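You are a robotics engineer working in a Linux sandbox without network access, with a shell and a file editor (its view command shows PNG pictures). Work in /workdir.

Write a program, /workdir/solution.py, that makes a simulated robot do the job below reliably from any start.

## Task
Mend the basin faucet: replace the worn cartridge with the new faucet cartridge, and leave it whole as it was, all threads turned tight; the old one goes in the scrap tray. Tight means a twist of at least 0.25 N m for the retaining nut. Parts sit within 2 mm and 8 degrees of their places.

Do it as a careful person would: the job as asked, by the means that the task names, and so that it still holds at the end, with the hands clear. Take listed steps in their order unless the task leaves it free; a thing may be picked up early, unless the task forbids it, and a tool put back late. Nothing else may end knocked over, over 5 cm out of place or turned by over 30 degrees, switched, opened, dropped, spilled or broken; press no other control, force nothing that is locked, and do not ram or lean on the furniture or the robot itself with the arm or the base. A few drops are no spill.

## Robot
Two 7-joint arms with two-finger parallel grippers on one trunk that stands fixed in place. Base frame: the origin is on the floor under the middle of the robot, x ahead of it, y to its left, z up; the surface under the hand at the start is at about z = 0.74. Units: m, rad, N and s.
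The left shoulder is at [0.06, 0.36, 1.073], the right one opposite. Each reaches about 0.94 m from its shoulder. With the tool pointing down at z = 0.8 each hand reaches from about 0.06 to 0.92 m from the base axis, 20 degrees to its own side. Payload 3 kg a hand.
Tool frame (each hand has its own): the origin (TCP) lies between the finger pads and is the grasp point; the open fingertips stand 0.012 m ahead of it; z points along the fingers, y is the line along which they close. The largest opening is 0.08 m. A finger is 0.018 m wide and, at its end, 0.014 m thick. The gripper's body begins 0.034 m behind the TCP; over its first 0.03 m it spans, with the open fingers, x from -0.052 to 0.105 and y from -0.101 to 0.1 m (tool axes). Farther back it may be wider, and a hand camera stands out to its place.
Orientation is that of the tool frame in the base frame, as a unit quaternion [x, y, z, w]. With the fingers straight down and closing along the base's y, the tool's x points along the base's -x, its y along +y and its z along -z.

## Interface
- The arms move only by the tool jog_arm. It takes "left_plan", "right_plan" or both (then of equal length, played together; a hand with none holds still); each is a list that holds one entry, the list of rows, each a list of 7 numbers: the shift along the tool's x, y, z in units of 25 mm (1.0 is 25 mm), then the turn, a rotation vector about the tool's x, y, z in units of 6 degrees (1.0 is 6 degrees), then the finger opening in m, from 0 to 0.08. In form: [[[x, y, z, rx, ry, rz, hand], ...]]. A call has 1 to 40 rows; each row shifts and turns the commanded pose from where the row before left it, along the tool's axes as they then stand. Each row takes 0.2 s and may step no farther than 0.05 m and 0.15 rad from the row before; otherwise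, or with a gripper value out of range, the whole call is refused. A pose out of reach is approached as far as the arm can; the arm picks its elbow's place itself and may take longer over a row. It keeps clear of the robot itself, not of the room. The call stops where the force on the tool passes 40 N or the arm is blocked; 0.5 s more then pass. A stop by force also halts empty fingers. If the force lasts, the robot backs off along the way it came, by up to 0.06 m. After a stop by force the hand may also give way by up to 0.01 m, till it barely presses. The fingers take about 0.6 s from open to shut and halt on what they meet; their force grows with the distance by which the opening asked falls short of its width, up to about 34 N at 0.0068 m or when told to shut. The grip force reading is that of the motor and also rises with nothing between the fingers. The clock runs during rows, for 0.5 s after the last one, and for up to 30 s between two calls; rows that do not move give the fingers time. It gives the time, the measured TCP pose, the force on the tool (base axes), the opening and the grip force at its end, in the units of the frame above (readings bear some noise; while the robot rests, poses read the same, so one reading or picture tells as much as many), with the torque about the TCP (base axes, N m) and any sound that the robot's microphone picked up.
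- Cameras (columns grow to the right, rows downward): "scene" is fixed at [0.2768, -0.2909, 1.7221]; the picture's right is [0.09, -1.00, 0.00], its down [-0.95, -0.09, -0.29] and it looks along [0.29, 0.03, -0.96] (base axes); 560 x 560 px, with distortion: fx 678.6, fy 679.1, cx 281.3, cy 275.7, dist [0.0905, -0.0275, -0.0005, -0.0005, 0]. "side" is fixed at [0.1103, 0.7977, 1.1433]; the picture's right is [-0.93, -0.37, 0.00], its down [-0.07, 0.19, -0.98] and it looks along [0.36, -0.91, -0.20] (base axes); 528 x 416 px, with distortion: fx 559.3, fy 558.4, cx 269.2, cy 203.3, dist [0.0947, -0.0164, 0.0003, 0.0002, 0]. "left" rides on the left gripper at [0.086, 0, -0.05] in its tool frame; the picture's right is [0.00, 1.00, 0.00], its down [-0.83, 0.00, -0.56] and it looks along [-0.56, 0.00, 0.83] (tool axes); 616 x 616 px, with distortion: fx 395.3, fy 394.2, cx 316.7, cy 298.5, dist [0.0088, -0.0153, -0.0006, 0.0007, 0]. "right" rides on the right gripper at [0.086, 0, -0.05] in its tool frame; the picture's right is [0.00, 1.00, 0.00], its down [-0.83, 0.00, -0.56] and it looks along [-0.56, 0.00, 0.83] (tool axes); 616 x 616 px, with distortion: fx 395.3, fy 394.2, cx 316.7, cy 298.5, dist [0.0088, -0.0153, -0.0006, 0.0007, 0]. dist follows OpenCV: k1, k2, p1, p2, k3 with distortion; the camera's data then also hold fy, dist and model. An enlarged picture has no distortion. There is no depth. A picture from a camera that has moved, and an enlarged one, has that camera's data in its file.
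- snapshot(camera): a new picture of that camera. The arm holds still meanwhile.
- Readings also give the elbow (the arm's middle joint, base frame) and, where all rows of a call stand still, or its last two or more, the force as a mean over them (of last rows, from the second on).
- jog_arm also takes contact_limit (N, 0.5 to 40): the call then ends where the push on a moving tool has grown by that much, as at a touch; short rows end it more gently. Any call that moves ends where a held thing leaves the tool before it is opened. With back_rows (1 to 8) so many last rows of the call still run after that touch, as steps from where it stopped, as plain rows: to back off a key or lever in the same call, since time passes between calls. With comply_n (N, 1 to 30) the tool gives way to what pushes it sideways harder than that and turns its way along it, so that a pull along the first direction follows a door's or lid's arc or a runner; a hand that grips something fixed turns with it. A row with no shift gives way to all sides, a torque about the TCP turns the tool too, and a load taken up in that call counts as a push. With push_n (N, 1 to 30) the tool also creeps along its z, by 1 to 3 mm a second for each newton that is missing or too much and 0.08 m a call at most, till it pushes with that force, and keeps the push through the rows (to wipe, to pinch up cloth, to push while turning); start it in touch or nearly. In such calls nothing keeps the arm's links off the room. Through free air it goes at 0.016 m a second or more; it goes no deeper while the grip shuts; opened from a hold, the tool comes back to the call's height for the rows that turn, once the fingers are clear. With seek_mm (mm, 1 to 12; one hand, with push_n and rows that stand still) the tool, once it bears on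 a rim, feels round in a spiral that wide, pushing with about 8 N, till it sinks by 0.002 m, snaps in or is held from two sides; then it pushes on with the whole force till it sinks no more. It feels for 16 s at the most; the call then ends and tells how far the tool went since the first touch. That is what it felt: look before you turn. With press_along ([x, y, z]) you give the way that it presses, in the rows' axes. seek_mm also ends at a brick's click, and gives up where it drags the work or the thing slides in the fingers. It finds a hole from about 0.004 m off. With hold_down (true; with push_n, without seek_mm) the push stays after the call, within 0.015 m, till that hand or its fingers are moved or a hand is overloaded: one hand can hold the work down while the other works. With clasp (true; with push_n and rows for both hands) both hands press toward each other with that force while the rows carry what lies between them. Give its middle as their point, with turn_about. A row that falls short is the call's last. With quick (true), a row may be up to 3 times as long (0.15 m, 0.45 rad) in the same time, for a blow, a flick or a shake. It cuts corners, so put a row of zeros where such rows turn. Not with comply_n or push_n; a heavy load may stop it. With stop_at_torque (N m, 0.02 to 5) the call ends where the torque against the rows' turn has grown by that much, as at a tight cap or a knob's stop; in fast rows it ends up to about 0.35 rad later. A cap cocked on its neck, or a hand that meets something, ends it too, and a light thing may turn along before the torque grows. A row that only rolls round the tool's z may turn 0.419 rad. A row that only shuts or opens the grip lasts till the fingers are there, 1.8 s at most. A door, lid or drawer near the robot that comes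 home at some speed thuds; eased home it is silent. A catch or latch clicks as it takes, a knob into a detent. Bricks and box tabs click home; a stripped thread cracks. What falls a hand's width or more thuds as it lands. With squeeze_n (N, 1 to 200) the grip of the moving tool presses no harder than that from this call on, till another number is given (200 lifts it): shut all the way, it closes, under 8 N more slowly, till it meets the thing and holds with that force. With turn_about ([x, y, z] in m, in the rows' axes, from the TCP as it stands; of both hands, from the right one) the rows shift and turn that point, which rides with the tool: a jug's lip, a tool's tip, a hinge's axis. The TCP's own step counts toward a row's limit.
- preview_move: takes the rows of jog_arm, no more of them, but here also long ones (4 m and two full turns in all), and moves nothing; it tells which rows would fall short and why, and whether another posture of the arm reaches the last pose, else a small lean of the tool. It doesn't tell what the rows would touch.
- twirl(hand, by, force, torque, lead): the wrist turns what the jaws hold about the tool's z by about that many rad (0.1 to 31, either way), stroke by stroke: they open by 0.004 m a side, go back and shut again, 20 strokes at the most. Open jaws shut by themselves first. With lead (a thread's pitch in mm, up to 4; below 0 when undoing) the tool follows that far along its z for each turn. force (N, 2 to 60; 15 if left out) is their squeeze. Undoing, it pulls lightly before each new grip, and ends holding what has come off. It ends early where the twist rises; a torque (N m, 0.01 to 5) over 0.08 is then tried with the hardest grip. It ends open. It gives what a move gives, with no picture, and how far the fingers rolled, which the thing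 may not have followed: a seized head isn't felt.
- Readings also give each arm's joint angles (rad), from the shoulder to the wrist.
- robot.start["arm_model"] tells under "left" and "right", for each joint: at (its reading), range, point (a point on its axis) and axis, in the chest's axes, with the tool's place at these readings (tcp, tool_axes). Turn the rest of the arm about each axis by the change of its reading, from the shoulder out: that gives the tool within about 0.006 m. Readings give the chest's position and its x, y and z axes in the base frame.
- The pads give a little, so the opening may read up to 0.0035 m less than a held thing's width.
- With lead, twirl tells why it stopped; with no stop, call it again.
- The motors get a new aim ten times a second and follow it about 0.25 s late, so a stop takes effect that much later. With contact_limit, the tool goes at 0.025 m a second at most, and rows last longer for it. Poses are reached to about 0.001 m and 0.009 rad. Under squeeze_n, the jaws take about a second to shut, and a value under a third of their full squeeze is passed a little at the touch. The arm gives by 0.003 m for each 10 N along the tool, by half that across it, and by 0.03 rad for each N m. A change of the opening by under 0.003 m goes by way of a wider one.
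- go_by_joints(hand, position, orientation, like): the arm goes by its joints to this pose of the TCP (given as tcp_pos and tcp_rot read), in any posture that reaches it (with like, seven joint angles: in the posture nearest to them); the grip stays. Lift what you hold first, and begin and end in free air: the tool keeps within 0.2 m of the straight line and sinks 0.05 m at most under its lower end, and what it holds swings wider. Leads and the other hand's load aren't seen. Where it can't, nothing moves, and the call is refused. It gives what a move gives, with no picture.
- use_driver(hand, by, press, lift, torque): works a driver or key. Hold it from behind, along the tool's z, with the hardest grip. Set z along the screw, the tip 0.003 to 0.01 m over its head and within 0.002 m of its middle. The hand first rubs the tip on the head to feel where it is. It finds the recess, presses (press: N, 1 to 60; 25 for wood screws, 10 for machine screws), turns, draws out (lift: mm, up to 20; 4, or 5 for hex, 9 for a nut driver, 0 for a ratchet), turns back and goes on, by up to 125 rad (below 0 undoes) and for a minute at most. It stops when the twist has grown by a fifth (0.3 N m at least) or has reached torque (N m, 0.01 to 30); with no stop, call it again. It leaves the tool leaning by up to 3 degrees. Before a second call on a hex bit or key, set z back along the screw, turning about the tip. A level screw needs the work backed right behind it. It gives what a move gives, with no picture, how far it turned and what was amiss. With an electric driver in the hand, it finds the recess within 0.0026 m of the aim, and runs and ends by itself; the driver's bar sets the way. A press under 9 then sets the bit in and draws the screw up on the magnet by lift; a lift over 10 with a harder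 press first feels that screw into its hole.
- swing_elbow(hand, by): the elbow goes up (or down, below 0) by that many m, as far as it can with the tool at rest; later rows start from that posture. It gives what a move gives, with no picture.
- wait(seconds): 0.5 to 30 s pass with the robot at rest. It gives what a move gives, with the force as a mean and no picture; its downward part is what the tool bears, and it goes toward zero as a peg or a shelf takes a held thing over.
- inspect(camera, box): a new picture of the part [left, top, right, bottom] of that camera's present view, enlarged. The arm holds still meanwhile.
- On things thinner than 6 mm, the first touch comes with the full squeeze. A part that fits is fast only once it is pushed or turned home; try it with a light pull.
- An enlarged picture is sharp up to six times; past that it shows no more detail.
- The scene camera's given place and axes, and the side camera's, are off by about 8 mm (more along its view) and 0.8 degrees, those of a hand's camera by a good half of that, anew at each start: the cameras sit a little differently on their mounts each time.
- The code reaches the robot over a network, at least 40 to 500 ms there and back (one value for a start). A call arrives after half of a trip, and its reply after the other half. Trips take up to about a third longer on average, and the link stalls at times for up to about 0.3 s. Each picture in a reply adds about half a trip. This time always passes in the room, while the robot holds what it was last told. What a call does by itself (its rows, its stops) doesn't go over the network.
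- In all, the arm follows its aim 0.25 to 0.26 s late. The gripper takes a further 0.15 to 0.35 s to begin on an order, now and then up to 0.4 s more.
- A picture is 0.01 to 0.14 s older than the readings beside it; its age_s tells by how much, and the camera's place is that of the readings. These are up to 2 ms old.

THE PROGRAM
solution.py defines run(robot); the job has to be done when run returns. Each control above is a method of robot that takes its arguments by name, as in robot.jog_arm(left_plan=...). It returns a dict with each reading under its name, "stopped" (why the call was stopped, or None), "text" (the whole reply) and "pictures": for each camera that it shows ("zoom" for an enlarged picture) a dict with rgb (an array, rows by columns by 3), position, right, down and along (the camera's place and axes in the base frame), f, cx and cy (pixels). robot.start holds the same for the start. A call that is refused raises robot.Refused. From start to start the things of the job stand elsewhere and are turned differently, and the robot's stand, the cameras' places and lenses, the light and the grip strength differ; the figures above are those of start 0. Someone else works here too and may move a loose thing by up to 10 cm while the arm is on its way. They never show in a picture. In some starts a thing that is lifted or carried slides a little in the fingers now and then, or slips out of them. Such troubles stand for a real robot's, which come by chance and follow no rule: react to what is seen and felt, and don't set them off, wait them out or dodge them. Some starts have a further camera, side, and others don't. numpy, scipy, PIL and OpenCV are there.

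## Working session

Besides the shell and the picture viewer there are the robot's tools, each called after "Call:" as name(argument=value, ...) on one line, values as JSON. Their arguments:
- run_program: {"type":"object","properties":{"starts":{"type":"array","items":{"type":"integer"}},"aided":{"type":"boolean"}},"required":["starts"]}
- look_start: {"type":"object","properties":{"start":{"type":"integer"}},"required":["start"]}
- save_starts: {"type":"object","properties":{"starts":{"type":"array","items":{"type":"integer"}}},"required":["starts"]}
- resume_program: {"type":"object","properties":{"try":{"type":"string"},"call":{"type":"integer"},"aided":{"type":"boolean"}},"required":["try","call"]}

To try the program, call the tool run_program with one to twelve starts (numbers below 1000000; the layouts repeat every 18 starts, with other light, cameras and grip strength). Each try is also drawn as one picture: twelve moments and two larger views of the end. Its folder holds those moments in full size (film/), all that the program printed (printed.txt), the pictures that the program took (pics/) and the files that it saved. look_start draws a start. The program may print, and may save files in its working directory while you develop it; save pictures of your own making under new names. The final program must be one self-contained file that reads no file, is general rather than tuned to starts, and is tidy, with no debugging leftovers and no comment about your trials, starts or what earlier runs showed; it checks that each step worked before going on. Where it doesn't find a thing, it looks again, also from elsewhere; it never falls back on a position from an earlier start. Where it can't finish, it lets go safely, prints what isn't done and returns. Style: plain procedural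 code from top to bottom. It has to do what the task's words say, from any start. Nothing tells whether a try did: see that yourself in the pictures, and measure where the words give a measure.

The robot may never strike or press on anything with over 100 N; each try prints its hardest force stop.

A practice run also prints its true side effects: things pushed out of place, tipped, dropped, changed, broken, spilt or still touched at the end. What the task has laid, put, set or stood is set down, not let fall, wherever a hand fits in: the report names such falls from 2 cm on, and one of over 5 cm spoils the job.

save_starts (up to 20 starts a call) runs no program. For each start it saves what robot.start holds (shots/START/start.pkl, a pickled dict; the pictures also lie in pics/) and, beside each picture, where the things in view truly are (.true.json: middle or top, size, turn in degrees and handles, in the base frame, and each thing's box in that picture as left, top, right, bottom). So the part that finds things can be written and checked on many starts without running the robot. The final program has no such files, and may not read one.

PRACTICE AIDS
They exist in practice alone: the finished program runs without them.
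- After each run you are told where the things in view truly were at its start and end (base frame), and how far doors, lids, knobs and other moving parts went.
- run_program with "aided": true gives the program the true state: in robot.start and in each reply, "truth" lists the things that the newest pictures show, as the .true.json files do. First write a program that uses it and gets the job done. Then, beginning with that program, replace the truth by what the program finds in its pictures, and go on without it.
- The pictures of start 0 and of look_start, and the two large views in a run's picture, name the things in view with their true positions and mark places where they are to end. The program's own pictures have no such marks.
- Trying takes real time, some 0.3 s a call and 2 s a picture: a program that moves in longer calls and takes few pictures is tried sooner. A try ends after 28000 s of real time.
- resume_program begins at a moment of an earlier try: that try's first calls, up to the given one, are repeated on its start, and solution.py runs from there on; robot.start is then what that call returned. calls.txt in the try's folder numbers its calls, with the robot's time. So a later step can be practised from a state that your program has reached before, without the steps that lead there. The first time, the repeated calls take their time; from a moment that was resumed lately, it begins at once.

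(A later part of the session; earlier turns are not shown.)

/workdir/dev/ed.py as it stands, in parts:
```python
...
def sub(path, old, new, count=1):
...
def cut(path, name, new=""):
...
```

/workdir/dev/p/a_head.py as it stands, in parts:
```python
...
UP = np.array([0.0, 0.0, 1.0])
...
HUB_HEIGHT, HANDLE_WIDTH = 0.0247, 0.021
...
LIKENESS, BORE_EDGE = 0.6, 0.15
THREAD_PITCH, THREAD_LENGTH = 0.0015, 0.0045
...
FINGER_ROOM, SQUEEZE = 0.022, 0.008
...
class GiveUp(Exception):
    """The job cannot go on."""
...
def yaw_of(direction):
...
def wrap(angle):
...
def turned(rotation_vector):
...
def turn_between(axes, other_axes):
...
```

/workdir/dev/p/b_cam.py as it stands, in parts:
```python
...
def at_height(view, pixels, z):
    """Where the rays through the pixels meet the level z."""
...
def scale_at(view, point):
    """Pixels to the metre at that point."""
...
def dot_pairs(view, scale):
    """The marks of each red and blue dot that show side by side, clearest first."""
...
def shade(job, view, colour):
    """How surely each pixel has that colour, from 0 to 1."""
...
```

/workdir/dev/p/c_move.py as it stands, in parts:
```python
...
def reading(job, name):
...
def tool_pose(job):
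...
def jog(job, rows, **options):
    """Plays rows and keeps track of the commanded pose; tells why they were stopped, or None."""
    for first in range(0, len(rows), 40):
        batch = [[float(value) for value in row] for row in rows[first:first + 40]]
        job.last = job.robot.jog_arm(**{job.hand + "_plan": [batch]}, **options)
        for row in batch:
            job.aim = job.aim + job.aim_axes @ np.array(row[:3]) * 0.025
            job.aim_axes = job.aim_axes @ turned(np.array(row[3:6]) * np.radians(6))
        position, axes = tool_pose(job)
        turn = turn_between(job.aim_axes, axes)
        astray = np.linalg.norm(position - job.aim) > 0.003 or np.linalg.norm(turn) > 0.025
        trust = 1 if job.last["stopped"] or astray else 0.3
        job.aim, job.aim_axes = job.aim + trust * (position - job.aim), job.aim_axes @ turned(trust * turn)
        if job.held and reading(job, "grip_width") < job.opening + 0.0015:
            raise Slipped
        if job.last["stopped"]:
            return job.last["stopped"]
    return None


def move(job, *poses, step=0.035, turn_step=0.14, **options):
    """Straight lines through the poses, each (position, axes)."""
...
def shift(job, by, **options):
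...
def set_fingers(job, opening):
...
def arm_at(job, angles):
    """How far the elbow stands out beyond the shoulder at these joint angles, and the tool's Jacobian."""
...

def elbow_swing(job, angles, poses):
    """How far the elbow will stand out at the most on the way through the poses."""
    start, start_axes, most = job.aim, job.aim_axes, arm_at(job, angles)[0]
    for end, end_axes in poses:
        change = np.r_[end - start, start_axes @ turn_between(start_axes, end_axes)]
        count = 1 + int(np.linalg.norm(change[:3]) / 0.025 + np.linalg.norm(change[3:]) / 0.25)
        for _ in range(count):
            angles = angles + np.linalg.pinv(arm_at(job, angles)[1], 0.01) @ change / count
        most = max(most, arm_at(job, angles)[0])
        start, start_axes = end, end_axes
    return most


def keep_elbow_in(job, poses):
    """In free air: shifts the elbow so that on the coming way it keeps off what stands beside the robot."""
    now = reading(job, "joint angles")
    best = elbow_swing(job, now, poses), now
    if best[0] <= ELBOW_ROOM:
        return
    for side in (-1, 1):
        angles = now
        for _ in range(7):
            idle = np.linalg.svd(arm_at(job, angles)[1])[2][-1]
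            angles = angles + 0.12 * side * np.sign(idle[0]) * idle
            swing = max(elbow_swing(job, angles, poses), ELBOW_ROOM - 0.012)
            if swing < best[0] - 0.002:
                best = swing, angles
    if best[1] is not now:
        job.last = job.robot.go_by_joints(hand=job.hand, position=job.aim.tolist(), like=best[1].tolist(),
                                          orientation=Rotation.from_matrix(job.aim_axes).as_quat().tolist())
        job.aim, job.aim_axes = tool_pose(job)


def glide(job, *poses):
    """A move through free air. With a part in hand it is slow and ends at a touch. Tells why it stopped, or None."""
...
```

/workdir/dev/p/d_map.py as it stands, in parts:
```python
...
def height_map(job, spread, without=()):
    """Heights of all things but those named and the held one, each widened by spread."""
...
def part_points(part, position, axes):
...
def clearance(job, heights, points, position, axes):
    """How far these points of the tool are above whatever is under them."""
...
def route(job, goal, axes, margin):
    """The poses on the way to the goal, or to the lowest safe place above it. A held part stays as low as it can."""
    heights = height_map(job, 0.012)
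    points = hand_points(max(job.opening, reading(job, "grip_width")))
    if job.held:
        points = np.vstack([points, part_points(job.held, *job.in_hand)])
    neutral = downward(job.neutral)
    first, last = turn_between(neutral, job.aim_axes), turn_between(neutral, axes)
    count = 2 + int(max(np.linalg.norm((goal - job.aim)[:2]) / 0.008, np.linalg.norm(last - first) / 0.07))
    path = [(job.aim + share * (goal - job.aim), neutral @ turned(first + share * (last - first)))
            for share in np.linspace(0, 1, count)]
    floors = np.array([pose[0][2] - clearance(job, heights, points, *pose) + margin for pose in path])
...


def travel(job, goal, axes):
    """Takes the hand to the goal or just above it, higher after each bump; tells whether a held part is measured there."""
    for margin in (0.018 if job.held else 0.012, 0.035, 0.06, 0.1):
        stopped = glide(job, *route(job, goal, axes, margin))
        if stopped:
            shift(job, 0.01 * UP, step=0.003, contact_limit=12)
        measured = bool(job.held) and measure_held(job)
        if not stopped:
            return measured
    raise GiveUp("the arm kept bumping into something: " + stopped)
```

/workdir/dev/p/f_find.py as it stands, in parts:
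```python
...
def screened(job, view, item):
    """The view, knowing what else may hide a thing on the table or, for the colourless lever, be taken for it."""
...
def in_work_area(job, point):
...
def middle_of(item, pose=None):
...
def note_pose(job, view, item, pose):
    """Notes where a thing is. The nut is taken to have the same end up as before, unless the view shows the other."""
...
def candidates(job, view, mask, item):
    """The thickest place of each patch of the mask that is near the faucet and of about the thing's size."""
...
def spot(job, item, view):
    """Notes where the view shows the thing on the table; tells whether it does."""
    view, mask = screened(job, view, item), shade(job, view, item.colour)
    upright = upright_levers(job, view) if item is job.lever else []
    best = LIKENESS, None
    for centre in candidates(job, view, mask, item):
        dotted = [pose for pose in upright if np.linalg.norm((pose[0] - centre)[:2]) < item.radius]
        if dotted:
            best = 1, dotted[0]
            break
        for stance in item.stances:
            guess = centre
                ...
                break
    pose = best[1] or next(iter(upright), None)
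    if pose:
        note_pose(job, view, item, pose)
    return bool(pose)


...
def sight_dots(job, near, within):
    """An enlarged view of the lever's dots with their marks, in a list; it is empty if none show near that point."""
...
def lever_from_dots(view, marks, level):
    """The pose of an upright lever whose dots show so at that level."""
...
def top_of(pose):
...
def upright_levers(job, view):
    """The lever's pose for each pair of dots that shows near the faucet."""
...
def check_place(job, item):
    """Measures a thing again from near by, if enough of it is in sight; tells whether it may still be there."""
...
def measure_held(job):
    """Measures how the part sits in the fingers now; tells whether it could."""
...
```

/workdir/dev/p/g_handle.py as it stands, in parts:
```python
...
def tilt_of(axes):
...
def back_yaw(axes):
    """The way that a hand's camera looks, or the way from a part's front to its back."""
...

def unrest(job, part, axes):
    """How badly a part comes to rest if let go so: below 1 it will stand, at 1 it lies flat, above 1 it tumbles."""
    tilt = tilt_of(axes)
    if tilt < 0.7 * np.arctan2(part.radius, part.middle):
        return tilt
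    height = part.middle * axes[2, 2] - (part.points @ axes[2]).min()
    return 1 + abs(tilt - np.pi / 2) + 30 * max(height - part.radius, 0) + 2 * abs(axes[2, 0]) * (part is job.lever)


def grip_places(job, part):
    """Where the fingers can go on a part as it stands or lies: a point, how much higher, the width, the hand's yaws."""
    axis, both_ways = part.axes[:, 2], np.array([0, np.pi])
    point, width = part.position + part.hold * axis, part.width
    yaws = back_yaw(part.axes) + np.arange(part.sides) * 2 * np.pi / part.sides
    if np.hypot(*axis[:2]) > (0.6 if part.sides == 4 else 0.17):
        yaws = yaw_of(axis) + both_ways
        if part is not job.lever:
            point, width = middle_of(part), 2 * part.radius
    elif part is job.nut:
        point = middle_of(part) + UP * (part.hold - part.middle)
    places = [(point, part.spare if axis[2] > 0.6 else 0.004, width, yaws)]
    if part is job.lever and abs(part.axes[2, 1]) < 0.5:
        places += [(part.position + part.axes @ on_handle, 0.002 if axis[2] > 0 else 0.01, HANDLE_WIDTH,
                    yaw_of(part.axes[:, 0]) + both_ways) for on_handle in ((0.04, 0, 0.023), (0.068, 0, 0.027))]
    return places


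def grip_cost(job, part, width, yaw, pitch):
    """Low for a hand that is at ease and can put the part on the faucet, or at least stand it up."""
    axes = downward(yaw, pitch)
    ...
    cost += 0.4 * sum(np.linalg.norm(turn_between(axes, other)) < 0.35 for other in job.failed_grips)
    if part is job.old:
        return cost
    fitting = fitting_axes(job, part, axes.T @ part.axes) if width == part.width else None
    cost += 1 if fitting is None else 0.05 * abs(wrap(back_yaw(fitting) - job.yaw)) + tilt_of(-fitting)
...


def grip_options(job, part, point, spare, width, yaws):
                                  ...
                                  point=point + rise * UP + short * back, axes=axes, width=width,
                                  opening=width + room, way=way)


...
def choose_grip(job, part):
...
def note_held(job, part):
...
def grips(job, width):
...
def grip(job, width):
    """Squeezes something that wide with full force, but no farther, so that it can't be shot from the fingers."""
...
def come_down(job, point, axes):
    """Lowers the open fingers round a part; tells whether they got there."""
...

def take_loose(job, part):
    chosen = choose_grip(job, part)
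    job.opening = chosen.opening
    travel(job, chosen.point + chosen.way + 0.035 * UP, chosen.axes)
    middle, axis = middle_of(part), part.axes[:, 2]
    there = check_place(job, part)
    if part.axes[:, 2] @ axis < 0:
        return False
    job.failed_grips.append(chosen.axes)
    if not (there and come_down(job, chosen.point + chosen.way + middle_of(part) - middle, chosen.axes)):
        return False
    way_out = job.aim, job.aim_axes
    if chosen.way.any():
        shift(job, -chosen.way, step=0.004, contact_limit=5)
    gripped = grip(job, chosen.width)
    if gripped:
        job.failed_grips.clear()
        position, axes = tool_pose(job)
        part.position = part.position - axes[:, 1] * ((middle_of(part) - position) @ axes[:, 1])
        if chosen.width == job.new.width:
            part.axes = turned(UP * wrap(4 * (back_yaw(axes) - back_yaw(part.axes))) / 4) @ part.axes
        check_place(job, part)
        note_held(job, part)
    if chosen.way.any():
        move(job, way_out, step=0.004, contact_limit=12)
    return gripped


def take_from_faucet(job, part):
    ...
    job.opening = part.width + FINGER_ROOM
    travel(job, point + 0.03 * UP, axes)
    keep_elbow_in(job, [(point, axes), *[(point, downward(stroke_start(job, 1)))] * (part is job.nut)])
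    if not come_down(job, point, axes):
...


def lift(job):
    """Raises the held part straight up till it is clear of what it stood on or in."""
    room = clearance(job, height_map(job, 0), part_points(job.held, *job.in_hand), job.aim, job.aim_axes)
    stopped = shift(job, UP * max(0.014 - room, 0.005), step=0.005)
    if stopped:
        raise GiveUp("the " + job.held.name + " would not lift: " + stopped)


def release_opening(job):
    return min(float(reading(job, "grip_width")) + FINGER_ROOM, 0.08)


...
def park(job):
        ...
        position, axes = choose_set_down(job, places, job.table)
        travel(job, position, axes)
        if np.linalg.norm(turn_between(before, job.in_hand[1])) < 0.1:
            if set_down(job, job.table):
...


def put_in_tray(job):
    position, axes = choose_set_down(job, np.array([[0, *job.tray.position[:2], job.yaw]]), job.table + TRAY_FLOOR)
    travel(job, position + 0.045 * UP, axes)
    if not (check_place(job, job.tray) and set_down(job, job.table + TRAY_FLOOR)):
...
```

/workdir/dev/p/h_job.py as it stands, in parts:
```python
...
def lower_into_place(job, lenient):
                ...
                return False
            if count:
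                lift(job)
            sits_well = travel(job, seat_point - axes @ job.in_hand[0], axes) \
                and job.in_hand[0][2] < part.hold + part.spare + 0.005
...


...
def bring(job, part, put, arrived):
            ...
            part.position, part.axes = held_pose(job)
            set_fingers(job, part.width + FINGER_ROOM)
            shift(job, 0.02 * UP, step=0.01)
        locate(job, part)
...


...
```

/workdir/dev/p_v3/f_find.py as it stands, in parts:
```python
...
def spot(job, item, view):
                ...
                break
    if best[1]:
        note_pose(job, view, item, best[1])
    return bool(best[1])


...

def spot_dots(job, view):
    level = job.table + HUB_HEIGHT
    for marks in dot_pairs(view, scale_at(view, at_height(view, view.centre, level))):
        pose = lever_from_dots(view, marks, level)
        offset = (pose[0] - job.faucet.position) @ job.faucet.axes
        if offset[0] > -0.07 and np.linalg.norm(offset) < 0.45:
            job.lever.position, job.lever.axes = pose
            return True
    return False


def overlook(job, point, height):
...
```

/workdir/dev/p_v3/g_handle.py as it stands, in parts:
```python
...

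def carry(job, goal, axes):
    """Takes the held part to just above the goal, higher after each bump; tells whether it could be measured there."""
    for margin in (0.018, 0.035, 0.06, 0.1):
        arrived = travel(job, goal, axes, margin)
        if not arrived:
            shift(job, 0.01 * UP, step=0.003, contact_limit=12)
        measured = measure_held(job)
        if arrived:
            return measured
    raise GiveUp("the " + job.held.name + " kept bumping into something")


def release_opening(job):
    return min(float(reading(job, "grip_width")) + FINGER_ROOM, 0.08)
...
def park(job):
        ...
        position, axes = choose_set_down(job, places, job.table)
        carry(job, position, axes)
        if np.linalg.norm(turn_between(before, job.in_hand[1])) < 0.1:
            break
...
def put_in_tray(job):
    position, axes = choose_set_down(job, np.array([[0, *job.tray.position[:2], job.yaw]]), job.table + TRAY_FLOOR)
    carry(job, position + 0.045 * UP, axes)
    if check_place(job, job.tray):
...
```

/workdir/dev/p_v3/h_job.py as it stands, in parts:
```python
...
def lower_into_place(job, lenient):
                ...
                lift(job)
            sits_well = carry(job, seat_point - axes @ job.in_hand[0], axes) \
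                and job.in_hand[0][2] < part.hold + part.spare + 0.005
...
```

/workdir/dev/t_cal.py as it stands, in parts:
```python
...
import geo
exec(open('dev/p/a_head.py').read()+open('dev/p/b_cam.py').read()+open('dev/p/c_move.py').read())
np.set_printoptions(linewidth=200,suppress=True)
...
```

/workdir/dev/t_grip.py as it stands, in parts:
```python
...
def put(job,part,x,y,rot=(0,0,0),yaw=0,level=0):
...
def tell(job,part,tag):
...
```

```bash
cd /workdir; cat > /tmp/edit3.py <<'E'
exec(open('/workdir/dev/ed.py').read())
cut('c_move.py','elbow_swing','''
def elbow_swing(job, angles, poses):
    """How far the elbow may stand out on the way through the poses: farther where a joint runs into its end."""
    low, high = np.transpose(job.robot.start["arm_model"][job.hand]["range"])
    start, start_axes, way = job.aim, job.aim_axes, [angles]
    for end, end_axes in poses:
        change = np.r_[end - start, start_axes @ turn_between(start_axes, end_axes)]
        count = 1 + int(np.linalg.norm(change[:3]) / 0.025 + np.linalg.norm(change[3:]) / 0.15)
        for _ in range(count):
            way.append(way[-1] + np.linalg.pinv(arm_at(job, way[-1])[1], 0.01) @ change / count)
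        start, start_axes = end, end_axes
    overrun = max((way - high).max(), (low - way).max())
    return max(arm_at(job, angles)[0] for angles in way) + (0.15 + 0.1 * overrun) * (overrun > 0)
''')
sub('c_move.py','for _ in range(7):','for _ in range(9):')
sub('c_move.py','''        if job.held and reading(job, "grip_width") < job.opening + 0.0015:
            raise Slipped
''','''        if job.held and (reading(job, "grip_width") < job.opening + 0.0015 or "left the tool" in (job.last["stopped"] or "")):
            raise Slipped
''')
cut('d_map.py','travel','''
def travel(job, goal, axes):
    """Takes the empty hand to the goal or just above it; tells whether it got there. After a bump it turns back."""
    for margin in (0.012, 0.05):
        before = job.aim_axes
        if not glide(job, *route(job, goal, axes, margin)):
            return True
        shift(job, 0.015 * UP, step=0.003, contact_limit=12)
        move(job, (job.aim + 0.015 * UP, before), turn_step=0.07, contact_limit=8)
    return False
''')
sub('g_handle.py','''def release_opening(job):''','''def carry(job, goal, axes):
    """Takes the held part to just above the goal, higher after each bump; tells whether it could be measured there."""
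    for margin in (0.018, 0.035, 0.06, 0.1):
        stopped = glide(job, *route(job, goal, axes, margin))
        if stopped:
            shift(job, 0.01 * UP, step=0.003, contact_limit=12)
        measured = measure_held(job)
        if not stopped:
            return measured
    raise GiveUp("the " + job.held.name + " kept bumping into something")


def release_opening(job):''')
sub('g_handle.py','''        travel(job, position, axes)
        if np''','''        carry(job, position, axes)
        if np''')
sub('g_handle.py','    travel(job, position + 0.045 * UP, axes)','    carry(job, position + 0.045 * UP, axes)')
sub('h_job.py','sits_well = travel(job','sits_well = carry(job')
cut('g_handle.py','take_loose','''
def take_loose(job, part):
    chosen = choose_grip(job, part)
    job.opening = chosen.opening
    middle, axis = middle_of(part), part.axes[:, 2]
    there = travel(job, chosen.point + chosen.way + 0.035 * UP, chosen.axes) and check_place(job, part)
    if part.axes[:, 2] @ axis < 0:
        return False
    job.failed_grips.append(chosen.axes)
    point = chosen.point + middle_of(part) - middle
    if not (there and come_down(job, point + chosen.way, chosen.axes)):
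        return False
    way_out = job.aim, job.aim_axes
    if chosen.way.any():
        shift(job, -chosen.way, step=0.004, contact_limit=5)
    gripped = grip(job, chosen.width)
    if gripped:
        job.failed_grips.clear()
        position, axes = tool_pose(job)
        part.position = part.position - axes[:, 1] * ((point - position) @ axes[:, 1])
        if chosen.width == job.new.width:
            part.axes = turned(UP * wrap(4 * (back_yaw(axes) - back_yaw(part.axes))) / 4) @ part.axes
        check_place(job, part)
        note_held(job, part)
    if chosen.way.any():
        move(job, way_out, step=0.004, contact_limit=12)
    return gripped
''')
sub('g_handle.py','''    travel(job, point + 0.03 * UP, axes)
    keep''','''    if not travel(job, point + 0.03 * UP, axes):
        return False
    keep''')
cut('g_handle.py','lift','''
def lift(job):
    """Raises the held part straight up till it is clear of what it stood on or in; tells whether it came."""
    room = clearance(job, height_map(job, 0), part_points(job.held, *job.in_hand), job.aim, job.aim_axes)
    return not shift(job, UP * max(0.014 - room, 0.005), step=0.005)
''')
sub('h_job.py','''                lift(job)
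                put(job)
        except''','''                (put if lift(job) else release)(job)
        except''')
sub('h_job.py','''        lift(job)
        park(job)
    elif''','''        (park if lift(job) else release)(job)
    elif''')
sub('h_job.py','''            if count:
                lift(job)
''','''            if count and not lift(job):
                return False
''')
sub('h_job.py','''        if job.held:
            lift(job)
            park(job)''','''        if job.held and lift(job):
            park(job)''')
sub('h_job.py','''        if rise > THREAD_LENGTH - 0.0005 and grips(job, job.nut.width) \\
                and not shift(job, 0.007 * UP, step=0.001, contact_limit=15):
            return
''','''        if rise > THREAD_LENGTH - 0.0005 and grips(job, job.nut.width):
            before = tool_pose(job)[0]
            shift(job, 0.009 * UP, step=0.0012, contact_limit=15)
            if tool_pose(job)[0][2] > before[2] + 0.006:
                return
''')
cut('g_handle.py','unrest','''
def unrest(job, part, axes):
    """How badly a part comes to rest if let go so: below 1 it will stand, at 1 it lies flat, above 2 it will not."""
    tilt = tilt_of(axes)
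    if tilt < 0.7 * np.arctan2(part.radius, part.middle):
        return tilt
    height = part.middle * axes[2, 2] - (part.points @ axes[2]).min()
    return 1 + min(8 * abs(tilt - np.pi / 2), 1.2) + 0.5 * abs(np.sin(2 * tilt)) + 30 * max(height - part.radius, 0) \\
        + 2 * abs(axes[2, 0]) * (part is job.lever)
''')
cut('g_handle.py','grip_places','''
def grip_places(job, part):
    """Where the fingers can go on a part as it stands or lies: a point, how much higher, the width, the hand's yaws."""
    axis, both_ways = part.axes[:, 2], np.array([0, np.pi])
    point, length = part.position + part.hold * axis, part.points[:, 2].max()
    spare = part.spare if axis[2] > 0.6 else 0.004
    if np.hypot(*axis[:2]) < (0.6 if part.sides == 4 else 0.17):
        if part is job.nut:
            point = middle_of(part) + UP * (part.hold - part.middle)
        places = [(point, spare, part.width, back_yaw(part.axes) + np.arange(part.sides) * 2 * np.pi / part.sides)]
    else:
        places = [(point if part is job.lever else middle_of(part), spare, 2 * part.radius, yaw_of(axis) + both_ways)]
    if abs(axis[2]) < 0.17:
        places += [(part.position + axis * length / 2, 0.002, length, yaw_of(axis) + np.pi / 2 + both_ways)] \\
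            * (part is not job.lever)
    elif part is job.lever:
        places += [(part.position + part.axes @ on_handle, 0.002 if axis[2] > 0 else 0.01, HANDLE_WIDTH,
                    yaw_of(part.axes[:, 0]) + both_ways) for on_handle in ((0.04, 0, 0.023), (0.068, 0, 0.027))]
    return places
''')
sub('g_handle.py','opening=width + room, way=way','opening=min(width + room, 0.08), way=way')
sub('g_handle.py','''    if part is job.old:
        return cost
''','''    if part is job.old:
        return cost + 0.5 * (width > 2 * part.radius)
''')
# dots first, checked from near
sub('f_find.py','''    view, mask = screened(job, view, item), shade(job, view, item.colour)
    upright = upright_levers(job, view) if item is job.lever else []
    best = LIKENESS, None
    for centre in candidates(job, view, mask, item):
        dotted = [pose for pose in upright if np.linalg.norm((pose[0] - centre)[:2]) < item.radius]
        if dotted:
            best = 1, dotted[0]
            break
''','''    if item is job.lever and spot_dots(job, view):
        return True
    view, mask = screened(job, view, item), shade(job, view, item.colour)
    best = LIKENESS, None
    for centre in candidates(job, view, mask, item):
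''')
sub('f_find.py','''    pose = best[1] or next(iter(upright), None)
    if pose:
        note_pose(job, view, item, pose)
    return bool(pose)
''','''    if best[1]:
        note_pose(job, view, item, best[1])
    return bool(best[1])
''')
cut('f_find.py','upright_levers','''
def spot_dots(job, view):
    """Notes an upright lever where its dots show in the view and again in an enlarged one; tells whether they do."""
    level = job.table + HUB_HEIGHT
    for marks in dot_pairs(view, scale_at(view, at_height(view, view.centre, level)))[:6]:
        pose = lever_from_dots(view, marks, level)
        if in_work_area(job, pose[0]) and sight_dots(job, top_of(pose), 0.005):
            job.lever.position, job.lever.axes = pose
            return True
    return False
''')
sub('h_job.py','''            set_fingers(job, part.width + FINGER_ROOM)
            shift(job, 0.02 * UP, step=0.01)''','''            set_fingers(job, min(job.opening + SQUEEZE + FINGER_ROOM, 0.08))
            shift(job, 0.02 * UP, step=0.01, contact_limit=12)''')
E
python3 /tmp/edit3.py; sed -i 's/^_trace("lift".*/_trace("lift", lambda r, *a: None if r else "FAILED")/' dev/z_dev.py; sh dev/mk.sh dev/x_drop.py; cat >> dev/t_grip.py <<'E'
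    put(job,c,100,22,(0,-np.pi/2,0),np.pi); tell(job,c,"new along spout")
    put(job,c,85,0,(0,-np.pi/2,0),np.pi); tell(job,c,"new under spout")
    put(job,c,80,0,(0,-np.pi/2,0),1.5); tell(job,c,"new across under spout")
E
python3 dev/t_grip.py
```

```text
[340, 352, 573, 573, 3792, 3158] 1010
nut flipped w 0.054 yaw 0 pitch 34 way 0 open 0.022 z 0.0180 cost 2.39 room 0.0040 | down [ 0.146 -0.122  0.027] yaw 15 pitch -57 -> tilt 88 1.5s 6.1s
nut lying 0 w 0.024 yaw 90 pitch 0 way 0 open 0.022 z 0.0270 cost 2.02 room 0.0040 | down [ 0.071 -0.136  0.027] yaw -85 pitch 0 -> tilt 90 1.2s 5.7s
nut lying 1 w 0.054 yaw 58 pitch -57 way 0 open 0.022 z 0.0270 cost 1.24 room 0.0040 | down [ 0.063 -0.136  0.015] yaw 5 pitch 34 -> tilt 2 0.3s 4.9s
nut lying 2 w 0.054 yaw -65 pitch 34 way 0 open 0.022 z 0.0270 cost 1.16 room 0.0040 | down [ 0.168 -0.073  0.015] yaw 85 pitch -52 -> tilt 4 0.3s 4.6s
nut lying 3 w 0.054 yaw -8 pitch 34 way 0 open 0.022 z 0.0270 cost 1.15 room 0.0040 | down [ 0.168 -0.073  0.015] yaw 85 pitch -52 -> tilt 4 0.3s 4.7s
lever w 0.042 yaw 74 pitch 0 way 0 open 0.022 z 0.0135 cost 0.10 room 0.0040 0.7s 0.7s
lever flipped 0 w 0.042 yaw -90 pitch 34 way 0 open 0.022 z 0.0248 cost 2.45 room 0.0040 | down [ 0.16  -0.144  0.021] yaw -5 pitch -57 -> tilt 88 0.9s 5.8s
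lever flipped 2 w 0.042 yaw 25 pitch -57 way 0 open 0.022 z 0.0317 cost 2.59 room 0.0032 | down [ 0.108 -0.15   0.021] yaw -105 pitch 34 -> tilt 88 1.5s 5.8s
lever side 0 w 0.042 yaw -90 pitch 34 way 0 open 0.022 z 0.0292 cost 1.25 room 0.0040 | down [ 0.143 -0.168  0.015] yaw -5 pitch -52 -> tilt 4 0.5s 5.2s
lever side 2 w 0.042 yaw 25 pitch -57 way 0 open 0.022 z 0.0320 cost 2.58 room 0.0040 | down [ 0.164 -0.145  0.032] yaw 5 pitch -57 -> tilt 90 2.4s 7.4s
lever side2 0 w 0.042 yaw -90 pitch -23 way 0 open 0.022 z 0.0244 cost 1.71 room 0.0040 | down [ 0.106 -0.14   0.017] yaw -55 pitch 34 -> tilt 33 1.5s 6.0s
lever side2 2 w 0.042 yaw 25 pitch -57 way 0 open 0.022 z 0.0320 cost 1.35 room 0.0016 | down [ 0.11  -0.145  0.015] yaw -55 pitch 34 -> tilt 2 1.1s 5.8s
lever before spout w 0.021 yaw 11 pitch 17 way 1 open 0.022 z 0.0270 cost 1.50 room 0.0040 | down [ 0.127 -0.152  0.027] yaw -55 pitch 17 -> tilt 0 0.9s 5.3s
lever flipped by spout w 0.021 yaw -28 pitch 0 way 0 open 0.022 z 0.0135 cost 3.65 room 0.0040 | down [ 0.158 -0.142  0.013] yaw -85 pitch 0 -> tilt 176 7.8s 12.5s
lever under spout w 0.021 yaw 0 pitch 17 way 1 open 0.022 z 0.0270 cost 1.50 room 0.0040 | down [ 0.127 -0.152  0.027] yaw -55 pitch 17 -> tilt 0 1.1s 5.7s
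lever handle under spout w 0.042 yaw 90 pitch -23 way 1 open 0.022 z 0.0161 cost 1.51 room 0.0040 | down [ 0.055 -0.136  0.016] yaw 5 pitch -23 -> tilt 0 1.9s 6.1s
new w 0.009 yaw 0 pitch 0 way 0 open 0.022 z 0.0630 cost 0.00 room 0.0040 0.3s 0.3s
new by spout w 0.009 yaw 90 pitch 0 way 0 open 0.022 z 0.0630 cost 0.09 room 0.0040 0.3s 0.3s
new lying 0 w 0.035 yaw 0 pitch 6 way 0 open 0.022 z 0.0175 cost 2.02 room 0.0040 | down [ 0.16  -0.089  0.017] yaw 95 pitch 6 -> tilt 90 1.4s 6.3s
new lying 1 w 0.035 yaw 58 pitch -57 way 0 open 0.022 z 0.0251 cost 1.31 room 0.0040 | down [ 0.085 -0.07   0.024] yaw -45 pitch 34 -> tilt 2 0.4s 5.6s
new lying 2 w 0.035 yaw -65 pitch 34 way 0 open 0.022 z 0.0175 cost 1.16 room 0.0040 | down [ 0.144 -0.041  0.024] yaw 105 pitch -57 -> tilt 2 0.3s 5.0s
new lying 3 w 0.035 yaw -8 pitch 34 way 0 open 0.022 z 0.0175 cost 1.15 room 0.0040 | down [ 0.144 -0.041  0.024] yaw 105 pitch -57 -> tilt 2 0.3s 4.8s
new along spout the fingers can't get at the new cartridge 0.0s 9.5s
new under spout the fingers can't get at the new cartridge 0.0s 10.2s
new across under spout the fingers can't get at the new cartridge 0.0s 7.9s
```

```bash
cd /workdir && wc -l dev/p/*.py && cat dev/p/a_head.py dev/p/b_cam.py
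```

```text
  141 dev/p/a_head.py
  152 dev/p/b_cam.py
  153 dev/p/c_move.py
  155 dev/p/d_map.py
  119 dev/p/e_faucet.py
  384 dev/p/f_find.py
  342 dev/p/g_handle.py
  198 dev/p/h_job.py
 1644 total
"""Replaces the cartridge of a basin faucet with one hand, guided by that hand's camera."""
from contextlib import suppress
from itertools import product
from types import SimpleNamespace

import cv2
import numpy as np
from scipy.optimize import least_squares
from scipy.spatial import ConvexHull
from scipy.spatial.transform import Rotation

UP = np.array([0.0, 0.0, 1.0])
FINGERTIP = 0.012
WRIST_RANGE, WRIST_LIMIT = 1.9, 2.7
ELBOW_ROOM = 0.035
DOT_GAP, DOT_RADIUS = 0.006, 0.00238
DOT_NOISE = np.array([0.2, 0.2, 0.05, 0.05, 0.014, 0.014, 0.04]) / 1000
HUB_HEIGHT, HANDLE_WIDTH = 0.0247, 0.021
LEVER_SEAT, NUT_SEAT, CARTRIDGE_SEAT = 0.124, 0.087, 0.070
PLATE, TRAY_FLOOR = (0.041, 0.073, 0.018), 0.004
UNDER_SPOUT = np.array([[(0.03, -0.013, 0), (0.127, 0.013, 0.05)]])
CAMERA_PLACE = np.array([0.086, 0.0, -0.05])
HAND = [[(-0.024, -0.101, -0.06), (0.024, 0.101, -0.034)], [(-0.032, -0.104, -0.12), (0.032, 0.104, -0.06)],
        [(-0.053, -0.016, -0.085), (-0.03, 0.016, -0.045)], [(0.03, -0.016, -0.1), (0.112, 0.016, -0.06)],
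        [(0.075, -0.016, -0.06), (0.1, 0.016, -0.05)], [(-0.06, -0.06, -0.22), (0.06, 0.06, -0.12)]]
LIKENESS, BORE_EDGE = 0.6, 0.15
THREAD_PITCH, THREAD_LENGTH = 0.0015, 0.0045
STROKE, TIGHT = np.radians(100), 0.5
FINGER_ROOM, SQUEEZE = 0.022, 0.008
PITCHES = np.arange(-10, 7) / 10
NUDGES = np.array([(0, 0), (0, 0), (1, 0), (-1, 0), (0, 0.8), (0, -0.8), (0, 0), (1.8, 0), (-1.8, 0)]) / 1000
CELL, MAP_SIZE = 0.004, 280


class GiveUp(Exception):
    """The job cannot go on."""


class Slipped(Exception):
    """The part has left the fingers."""


# ---------------------------------------------------------------- shapes
# A thing is a list of convex solids. Its origin is the middle of its foot, x points to its front, z up.

def turned_solid(*profile):
    """A round solid through the (radius, height) pairs."""
    angles = np.linspace(0, 2 * np.pi, 32, endpoint=False)
    return np.array([[r * np.cos(a), r * np.sin(a), z] for r, z in profile for a in angles])


def drum(radius, bottom, top, bevel=0.0):
    return turned_solid((radius - bevel, bottom), (radius, bottom + bevel), (radius, top - bevel), (radius - bevel, top))


def block(xs, ys, zs, rise=0.0):
    return np.array([[x, y, z + rise * (x == xs[1])] for x in xs for y in ys for z in zs])


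def lattice(xs, ys, zs):
    return np.stack(np.meshgrid(xs, ys, zs), -1).reshape(-1, 3)


def filling(low, high, spacing):
    """Points all through the box with these corners."""
    return lattice(*map(np.linspace, low, high, 2 + np.int32((high - low) / spacing)))


def skin(solid):
    """Points all over a solid."""
    points, faces = filling(solid.min(0), solid.max(0), 0.005), ConvexHull(solid).equations
    depth = (points @ faces[:, :3].T + faces[:, 3]).max(1)
    return np.vstack([solid, points[(depth < 1e-6) & (depth > -0.003)]])


def thing(name, solids, stances=(), least_shown=0.4, **more):
    """Stances are the ways it can rest on the table, each as a pitch and a roll."""
    return SimpleNamespace(name=name, solids=solids, points=np.vstack([skin(solid) for solid in solids]),
                           stances=[Rotation.from_euler("YX", stance).as_matrix() for stance in stances],
                           least_shown=least_shown, position=None, axes=np.eye(3), **more)


def make_things(job):
    job.faucet = thing("faucet", [
        block((-0.041, 0.041), (-0.073, 0.073), (0, 0.018)), block((-0.012, 0.012), (-0.091, 0.091), (0, 0.006)),
        drum(0.026, 0, 0.084), drum(0.0215, 0.084, 0.093),
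        block((0.02, 0.125), (-0.012, 0.012), (0.047, 0.076), 0.0135)])
    job.tray = thing("scrap tray", [
        block((-0.075, 0.075), (-0.06, 0.06), (0, 0.004)),
        *[block((-0.075, 0.075), (0.056 * side, 0.06 * side), (0, 0.035)) for side in (-1, 1)],
        *[block((0.071 * side, 0.075 * side), (-0.06, 0.06), (0, 0.035)) for side in (-1, 1)]],
        [(0, 0)], colour="red", coloured=[block((-0.075, 0.075), (-0.06, 0.06), (0, 0.035))], pale=[],
        hold=0, middle=0.02, radius=0.07)
    hub_and_handle = [turned_solid((0.021, 0), (0.021, 0.016), (0.012, HUB_HEIGHT)),
                      block((0.012, 0.082), (-HANDLE_WIDTH / 2, HANDLE_WIDTH / 2), (0.017, 0.022), 0.0095)]
    job.lever = thing(
        "lever", hub_and_handle, [(-0.07, np.pi), (0.13, np.pi / 2), (0.13, -np.pi / 2)],
        colour="other", coloured=hub_and_handle, pale=[], least_shown=0.75,
        dots=[turned_solid((DOT_RADIUS, HUB_HEIGHT)) + [0, side * DOT_GAP / 2, 0] for side in (-1, 1)],
        seat=LEVER_SEAT, slack=0.004, hold=0.005, spare=0.01, sides=12, width=0.042, radius=0.021, middle=0.008)
    ring, standing_or_lying = [drum(0.027, 0, 0.024, 0.0005)], [(0, 0), (-np.pi / 2, 0)]
    job.nut = thing("nut", ring, standing_or_lying, colour="brass", coloured=ring, pale=[], seat=NUT_SEAT,
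                    slack=0.0066, hold=0.018, spare=0.004, sides=36, width=0.054, radius=0.027, middle=0.012)
    body = [drum(0.0175, 0, 0.038, 0.0008), drum(0.012, 0.036, 0.05, 0.0008),
            block((0.015, 0.0205), (-0.003, 0.003), (0.016, 0.036))]
    stem = [block((-0.0045, 0.0045), (-0.0045, 0.0045), (0.05, 0.066))]
    job.old, job.new = [
        thing(name, body + stem, standing_or_lying, colour=colour, coloured=coloured, pale=pale, seat=CARTRIDGE_SEAT,
              slack=0.003, hold=0.063, spare=0.003, sides=4, width=0.009, radius=0.0175, middle=0.024)
        for name, colour, coloured, pale in (("worn cartridge", "brown", body + stem, []),
                                            ("new cartridge", "blue", body, stem))]
    job.parts = [job.lever, job.nut, job.old, job.new]


def placed(solids, position, axes):
    return [position + solid @ axes.T for solid in solids]


def heading(yaw):
    return np.array([np.cos(yaw), np.sin(yaw), 0.0])


def yaw_of(direction):
    return np.arctan2(direction[1], direction[0])


def wrap(angle):
    return (angle + np.pi) % (2 * np.pi) - np.pi


def turned(rotation_vector):
    return Rotation.from_rotvec(rotation_vector).as_matrix()


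def turn_between(axes, other_axes):
    return Rotation.from_matrix(axes.T @ other_axes).as_rotvec()


def downward(yaw, pitch=0.0):
    """Tool axes: fingers down, the camera looking toward yaw. Pitch above 0 leans the fingers that way."""
    return Rotation.from_euler("ZY", [yaw, np.pi - pitch]).as_matrix()


# ---------------------------------------------------------------- pictures

def as_view(picture):
    """A picture as an ideal pinhole view."""
    f, cx, cy = picture["f"], picture["cx"], picture["cy"]
    rgb = np.ascontiguousarray(picture["rgb"])
    if "dist" in picture:
        lens = np.array([[f, 0, cx], [0, picture.get("fy", f), cy], [0, 0, 1.0]])
        ideal = np.array([[f, 0, cx], [0, f, cy], [0, 0, 1.0]])
        rgb = cv2.undistort(rgb, lens, np.array(picture["dist"], float), None, ideal)
    axes = np.array([picture["right"], picture["down"], picture["along"]], float)
    return SimpleNamespace(rgb=rgb, f=f, centre=np.array([cx, cy], float), axes=axes,
                           position=np.array(picture["position"], float))


def corrected(view, mount):
    """The view with its camera shifted and turned on its mount."""
    result = SimpleNamespace(**vars(view))
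    result.position = view.position + mount[:3] @ view.axes
    result.axes = turned(mount[3:]) @ view.axes
    return result


def project(view, points):
    local = (np.asarray(points) - view.position) @ view.axes.T
    return view.centre + view.f * local[..., :2] / np.maximum(local[..., 2:], 1e-3)


def at_height(view, pixels, z):
    """Where the rays through the pixels meet the level z."""
    flat = (np.asarray(pixels, float) - view.centre) / view.f
    rays = flat @ view.axes[:2] + view.axes[2]
    return view.position + rays * (z - view.position[2]) / np.minimum(rays[..., 2:], -0.02)


def scale_at(view, point):
    """Pixels to the metre at that point."""
    return view.f / max((point - view.position) @ view.axes[2], 0.02)


def dot_pairs(view, scale):
    """The marks of each red and blue dot that show side by side, clearest first."""
    logs = np.log(view.rgb.astype(np.float32) + 12)
    radius = DOT_RADIUS * scale
    size = 2 * int(radius) + 3
    found = []
    for tint in (logs[..., 0] - logs[..., 1], logs[..., 2] - (logs[..., 0] + logs[..., 1]) / 2):
        blob = cv2.GaussianBlur(tint, (0, 0), 0.55 * radius) - cv2.GaussianBlur(tint, (0, 0), 1.6 * radius)
        rows, columns = np.nonzero((blob == cv2.dilate(blob, np.ones((size, size)))) & (blob > 0.04))
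        found.append((tint, np.c_[columns, rows][np.argsort(-blob[rows, columns])[:300]]))
    (red, reds), (blue, blues) = found
    gaps = np.linalg.norm(reds[:, None] - blues[None], axis=2) / (DOT_GAP * scale)
    ring = np.exp(1j * np.linspace(0, 2 * np.pi, 24, endpoint=False))
    pairs = []
    for i, j in zip(*np.nonzero((gaps > 0.45) & (gaps < 1.6))):
        one, other = complex(*reds[i]), complex(*blues[j])
        options = []
        for squash in (0.85, 0.5):
            around = (one + other) / 2 + (other - one) * (1.3 * ring.real + squash * 1j * ring.imag)
            grounds = [sample(tint, np.c_[around.real, around.imag]) for tint in (red, blue)]
            contrast = min(red[reds[i][1], reds[i][0]] - np.percentile(grounds[0], 90),
                           blue[blues[j][1], blues[j][0]] - np.percentile(grounds[1], 90))
            options.append((contrast - np.std(grounds, axis=1).sum(), *np.median(grounds, axis=1)))
        clearness, red_ground, blue_ground = max(options)
        if clearness > 0.08 and in_picture(view, np.array([reds[i], blues[j]])).all():
            pairs.append((clearness, dot_marks(blob_shape(red - red_ground, reds[i], radius),
                                               blob_shape(blue - blue_ground, blues[j], radius))))
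    return [marks for _, marks in sorted(pairs, key=lambda pair: -pair[0])]


def dot_marks(red, blue):
    """Seven lengths in pixels: the middle of two dots, the way from blue to red, their flattening and their size."""
    spread = (red[1] + blue[1]) / 2
    root = np.sqrt(max(np.linalg.det(spread), 1e-9))
    (wide, skew), (_, high) = 2 * (spread + root * np.eye(2)) / np.sqrt(np.trace(spread) + 2 * root)
    return np.r_[(red[0] + blue[0]) / 2, red[0] - blue[0], (wide - high) / 2, skew, (wide + high) / 2]


def dot_pixels(marks):
    return marks[:2] + [[0.5], [-0.5]] * marks[2:4]


def sample(image, pixels):
    pixels = np.asarray(pixels, np.float32)
    flat = pixels.reshape(-1, 1, 2)
    values = [cv2.remap(image, flat[i:i + 30000], None, cv2.INTER_LINEAR, borderMode=cv2.BORDER_REPLICATE)
              for i in range(0, len(flat), 30000)]
    return np.concatenate(values).reshape(pixels.shape[:-1] + image.shape[2:])


def blob_shape(tint, pixel, radius):
    """The middle of the blob at that pixel, and its spread."""
    offsets = lattice(*[np.linspace(-1.5, 1.5, 61) * radius] * 2, [0])[:, :2]
    offsets = offsets[np.linalg.norm(offsets, axis=1) <= 1.5 * radius]
    middle = np.array(pixel, float)
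    for _ in range(4):
        values = sample(tint, middle + offsets)
        weights = np.clip(values / max(np.percentile(values, 92), 1e-3), 0.3, 0.7) - 0.3 + 1e-9
        middle = middle + weights @ offsets / weights.sum()
    return middle, np.cov(offsets.T, aweights=weights)


def look(job, point=None, reach=0.06):
    """A view through the working hand's camera; with a point, an enlarged one of what lies round it."""
    view = corrected(as_view(job.robot.snapshot(camera=job.hand)["pictures"][job.hand]), job.mount)
    if point is not None:
        view = corrected(enlarge(job, job.hand, view, point, reach), job.mount)
    half = reading(job, "grip_width") / 2
    fingers = [block((-x, x), (side * (half + inner), side * (half + outer)), zs) for side in (-1, 1)
               for x, inner, outer, zs in ((0.0105, 0, 0.017, (-0.034, 0.0135)), (0.016, 0.005, 0.045, (-0.05, -0.008)))]
    view.hidden = shadow(view, placed(fingers, *tool_pose(job)))
    return view


def shadow(view, solids):
    """The pixels that the solids cover."""
    mask = np.zeros(view.rgb.shape[:2], np.uint8)
    for solid in solids:
        cv2.fillConvexPoly(mask, cv2.convexHull(np.int32(np.clip(project(view, solid), -20000, 20000))), 1)
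    return cv2.dilate(mask, np.ones((5, 5)))


def enlarge(job, camera, view, point, reach):
    size = np.array(view.rgb.shape[1::-1])
    half = int(np.clip(reach * scale_at(view, point), 45, size.min() // 2))
    u, v = np.clip(project(view, point), half, size - half).astype(int).tolist()
    return as_view(job.robot.inspect(camera=camera, box=[u - half, v - half, u + half, v + half])["pictures"]["zoom"])


def tints(view):
    """Redness and blueness of each pixel, whatever its brightness."""
    logs = np.log(cv2.GaussianBlur(view.rgb.astype(np.float32), (0, 0), 0.8) + 6)
    return logs[..., [0, 2]] - logs[..., [1]]


def shade(job, view, colour):
    """How surely each pixel has that colour, from 0 to 1."""
    if colour == "other":
        return 1 - np.maximum(shade(job, view, "table"), shade(job, view, "red"))
    red, blue = np.moveaxis(tints(view) - job.table_tint, 2, 0)
    excess = {"table": [(0.11 - np.hypot(red, blue)) * 3],
              "red": [red - 0.52, blue + 0.16],
              "blue": [blue - 0.6 * red - 0.24],
              "brass": [-blue - 0.3, red + 0.05, 0.62 - red],
              "brown": [(red - 0.13) * 2, (0.115 - 0.25 * red - blue) * 3, (blue + 0.15 + 0.3 * red) * 2]}[colour]
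    return np.float32(np.clip(0.5 + np.min(excess, axis=0) / 0.24, 0, 1))


def in_picture(view, pixels):
    return ((pixels > 2) & (pixels < np.array(view.rgb.shape[1::-1]) - 3)).all(-1)
```

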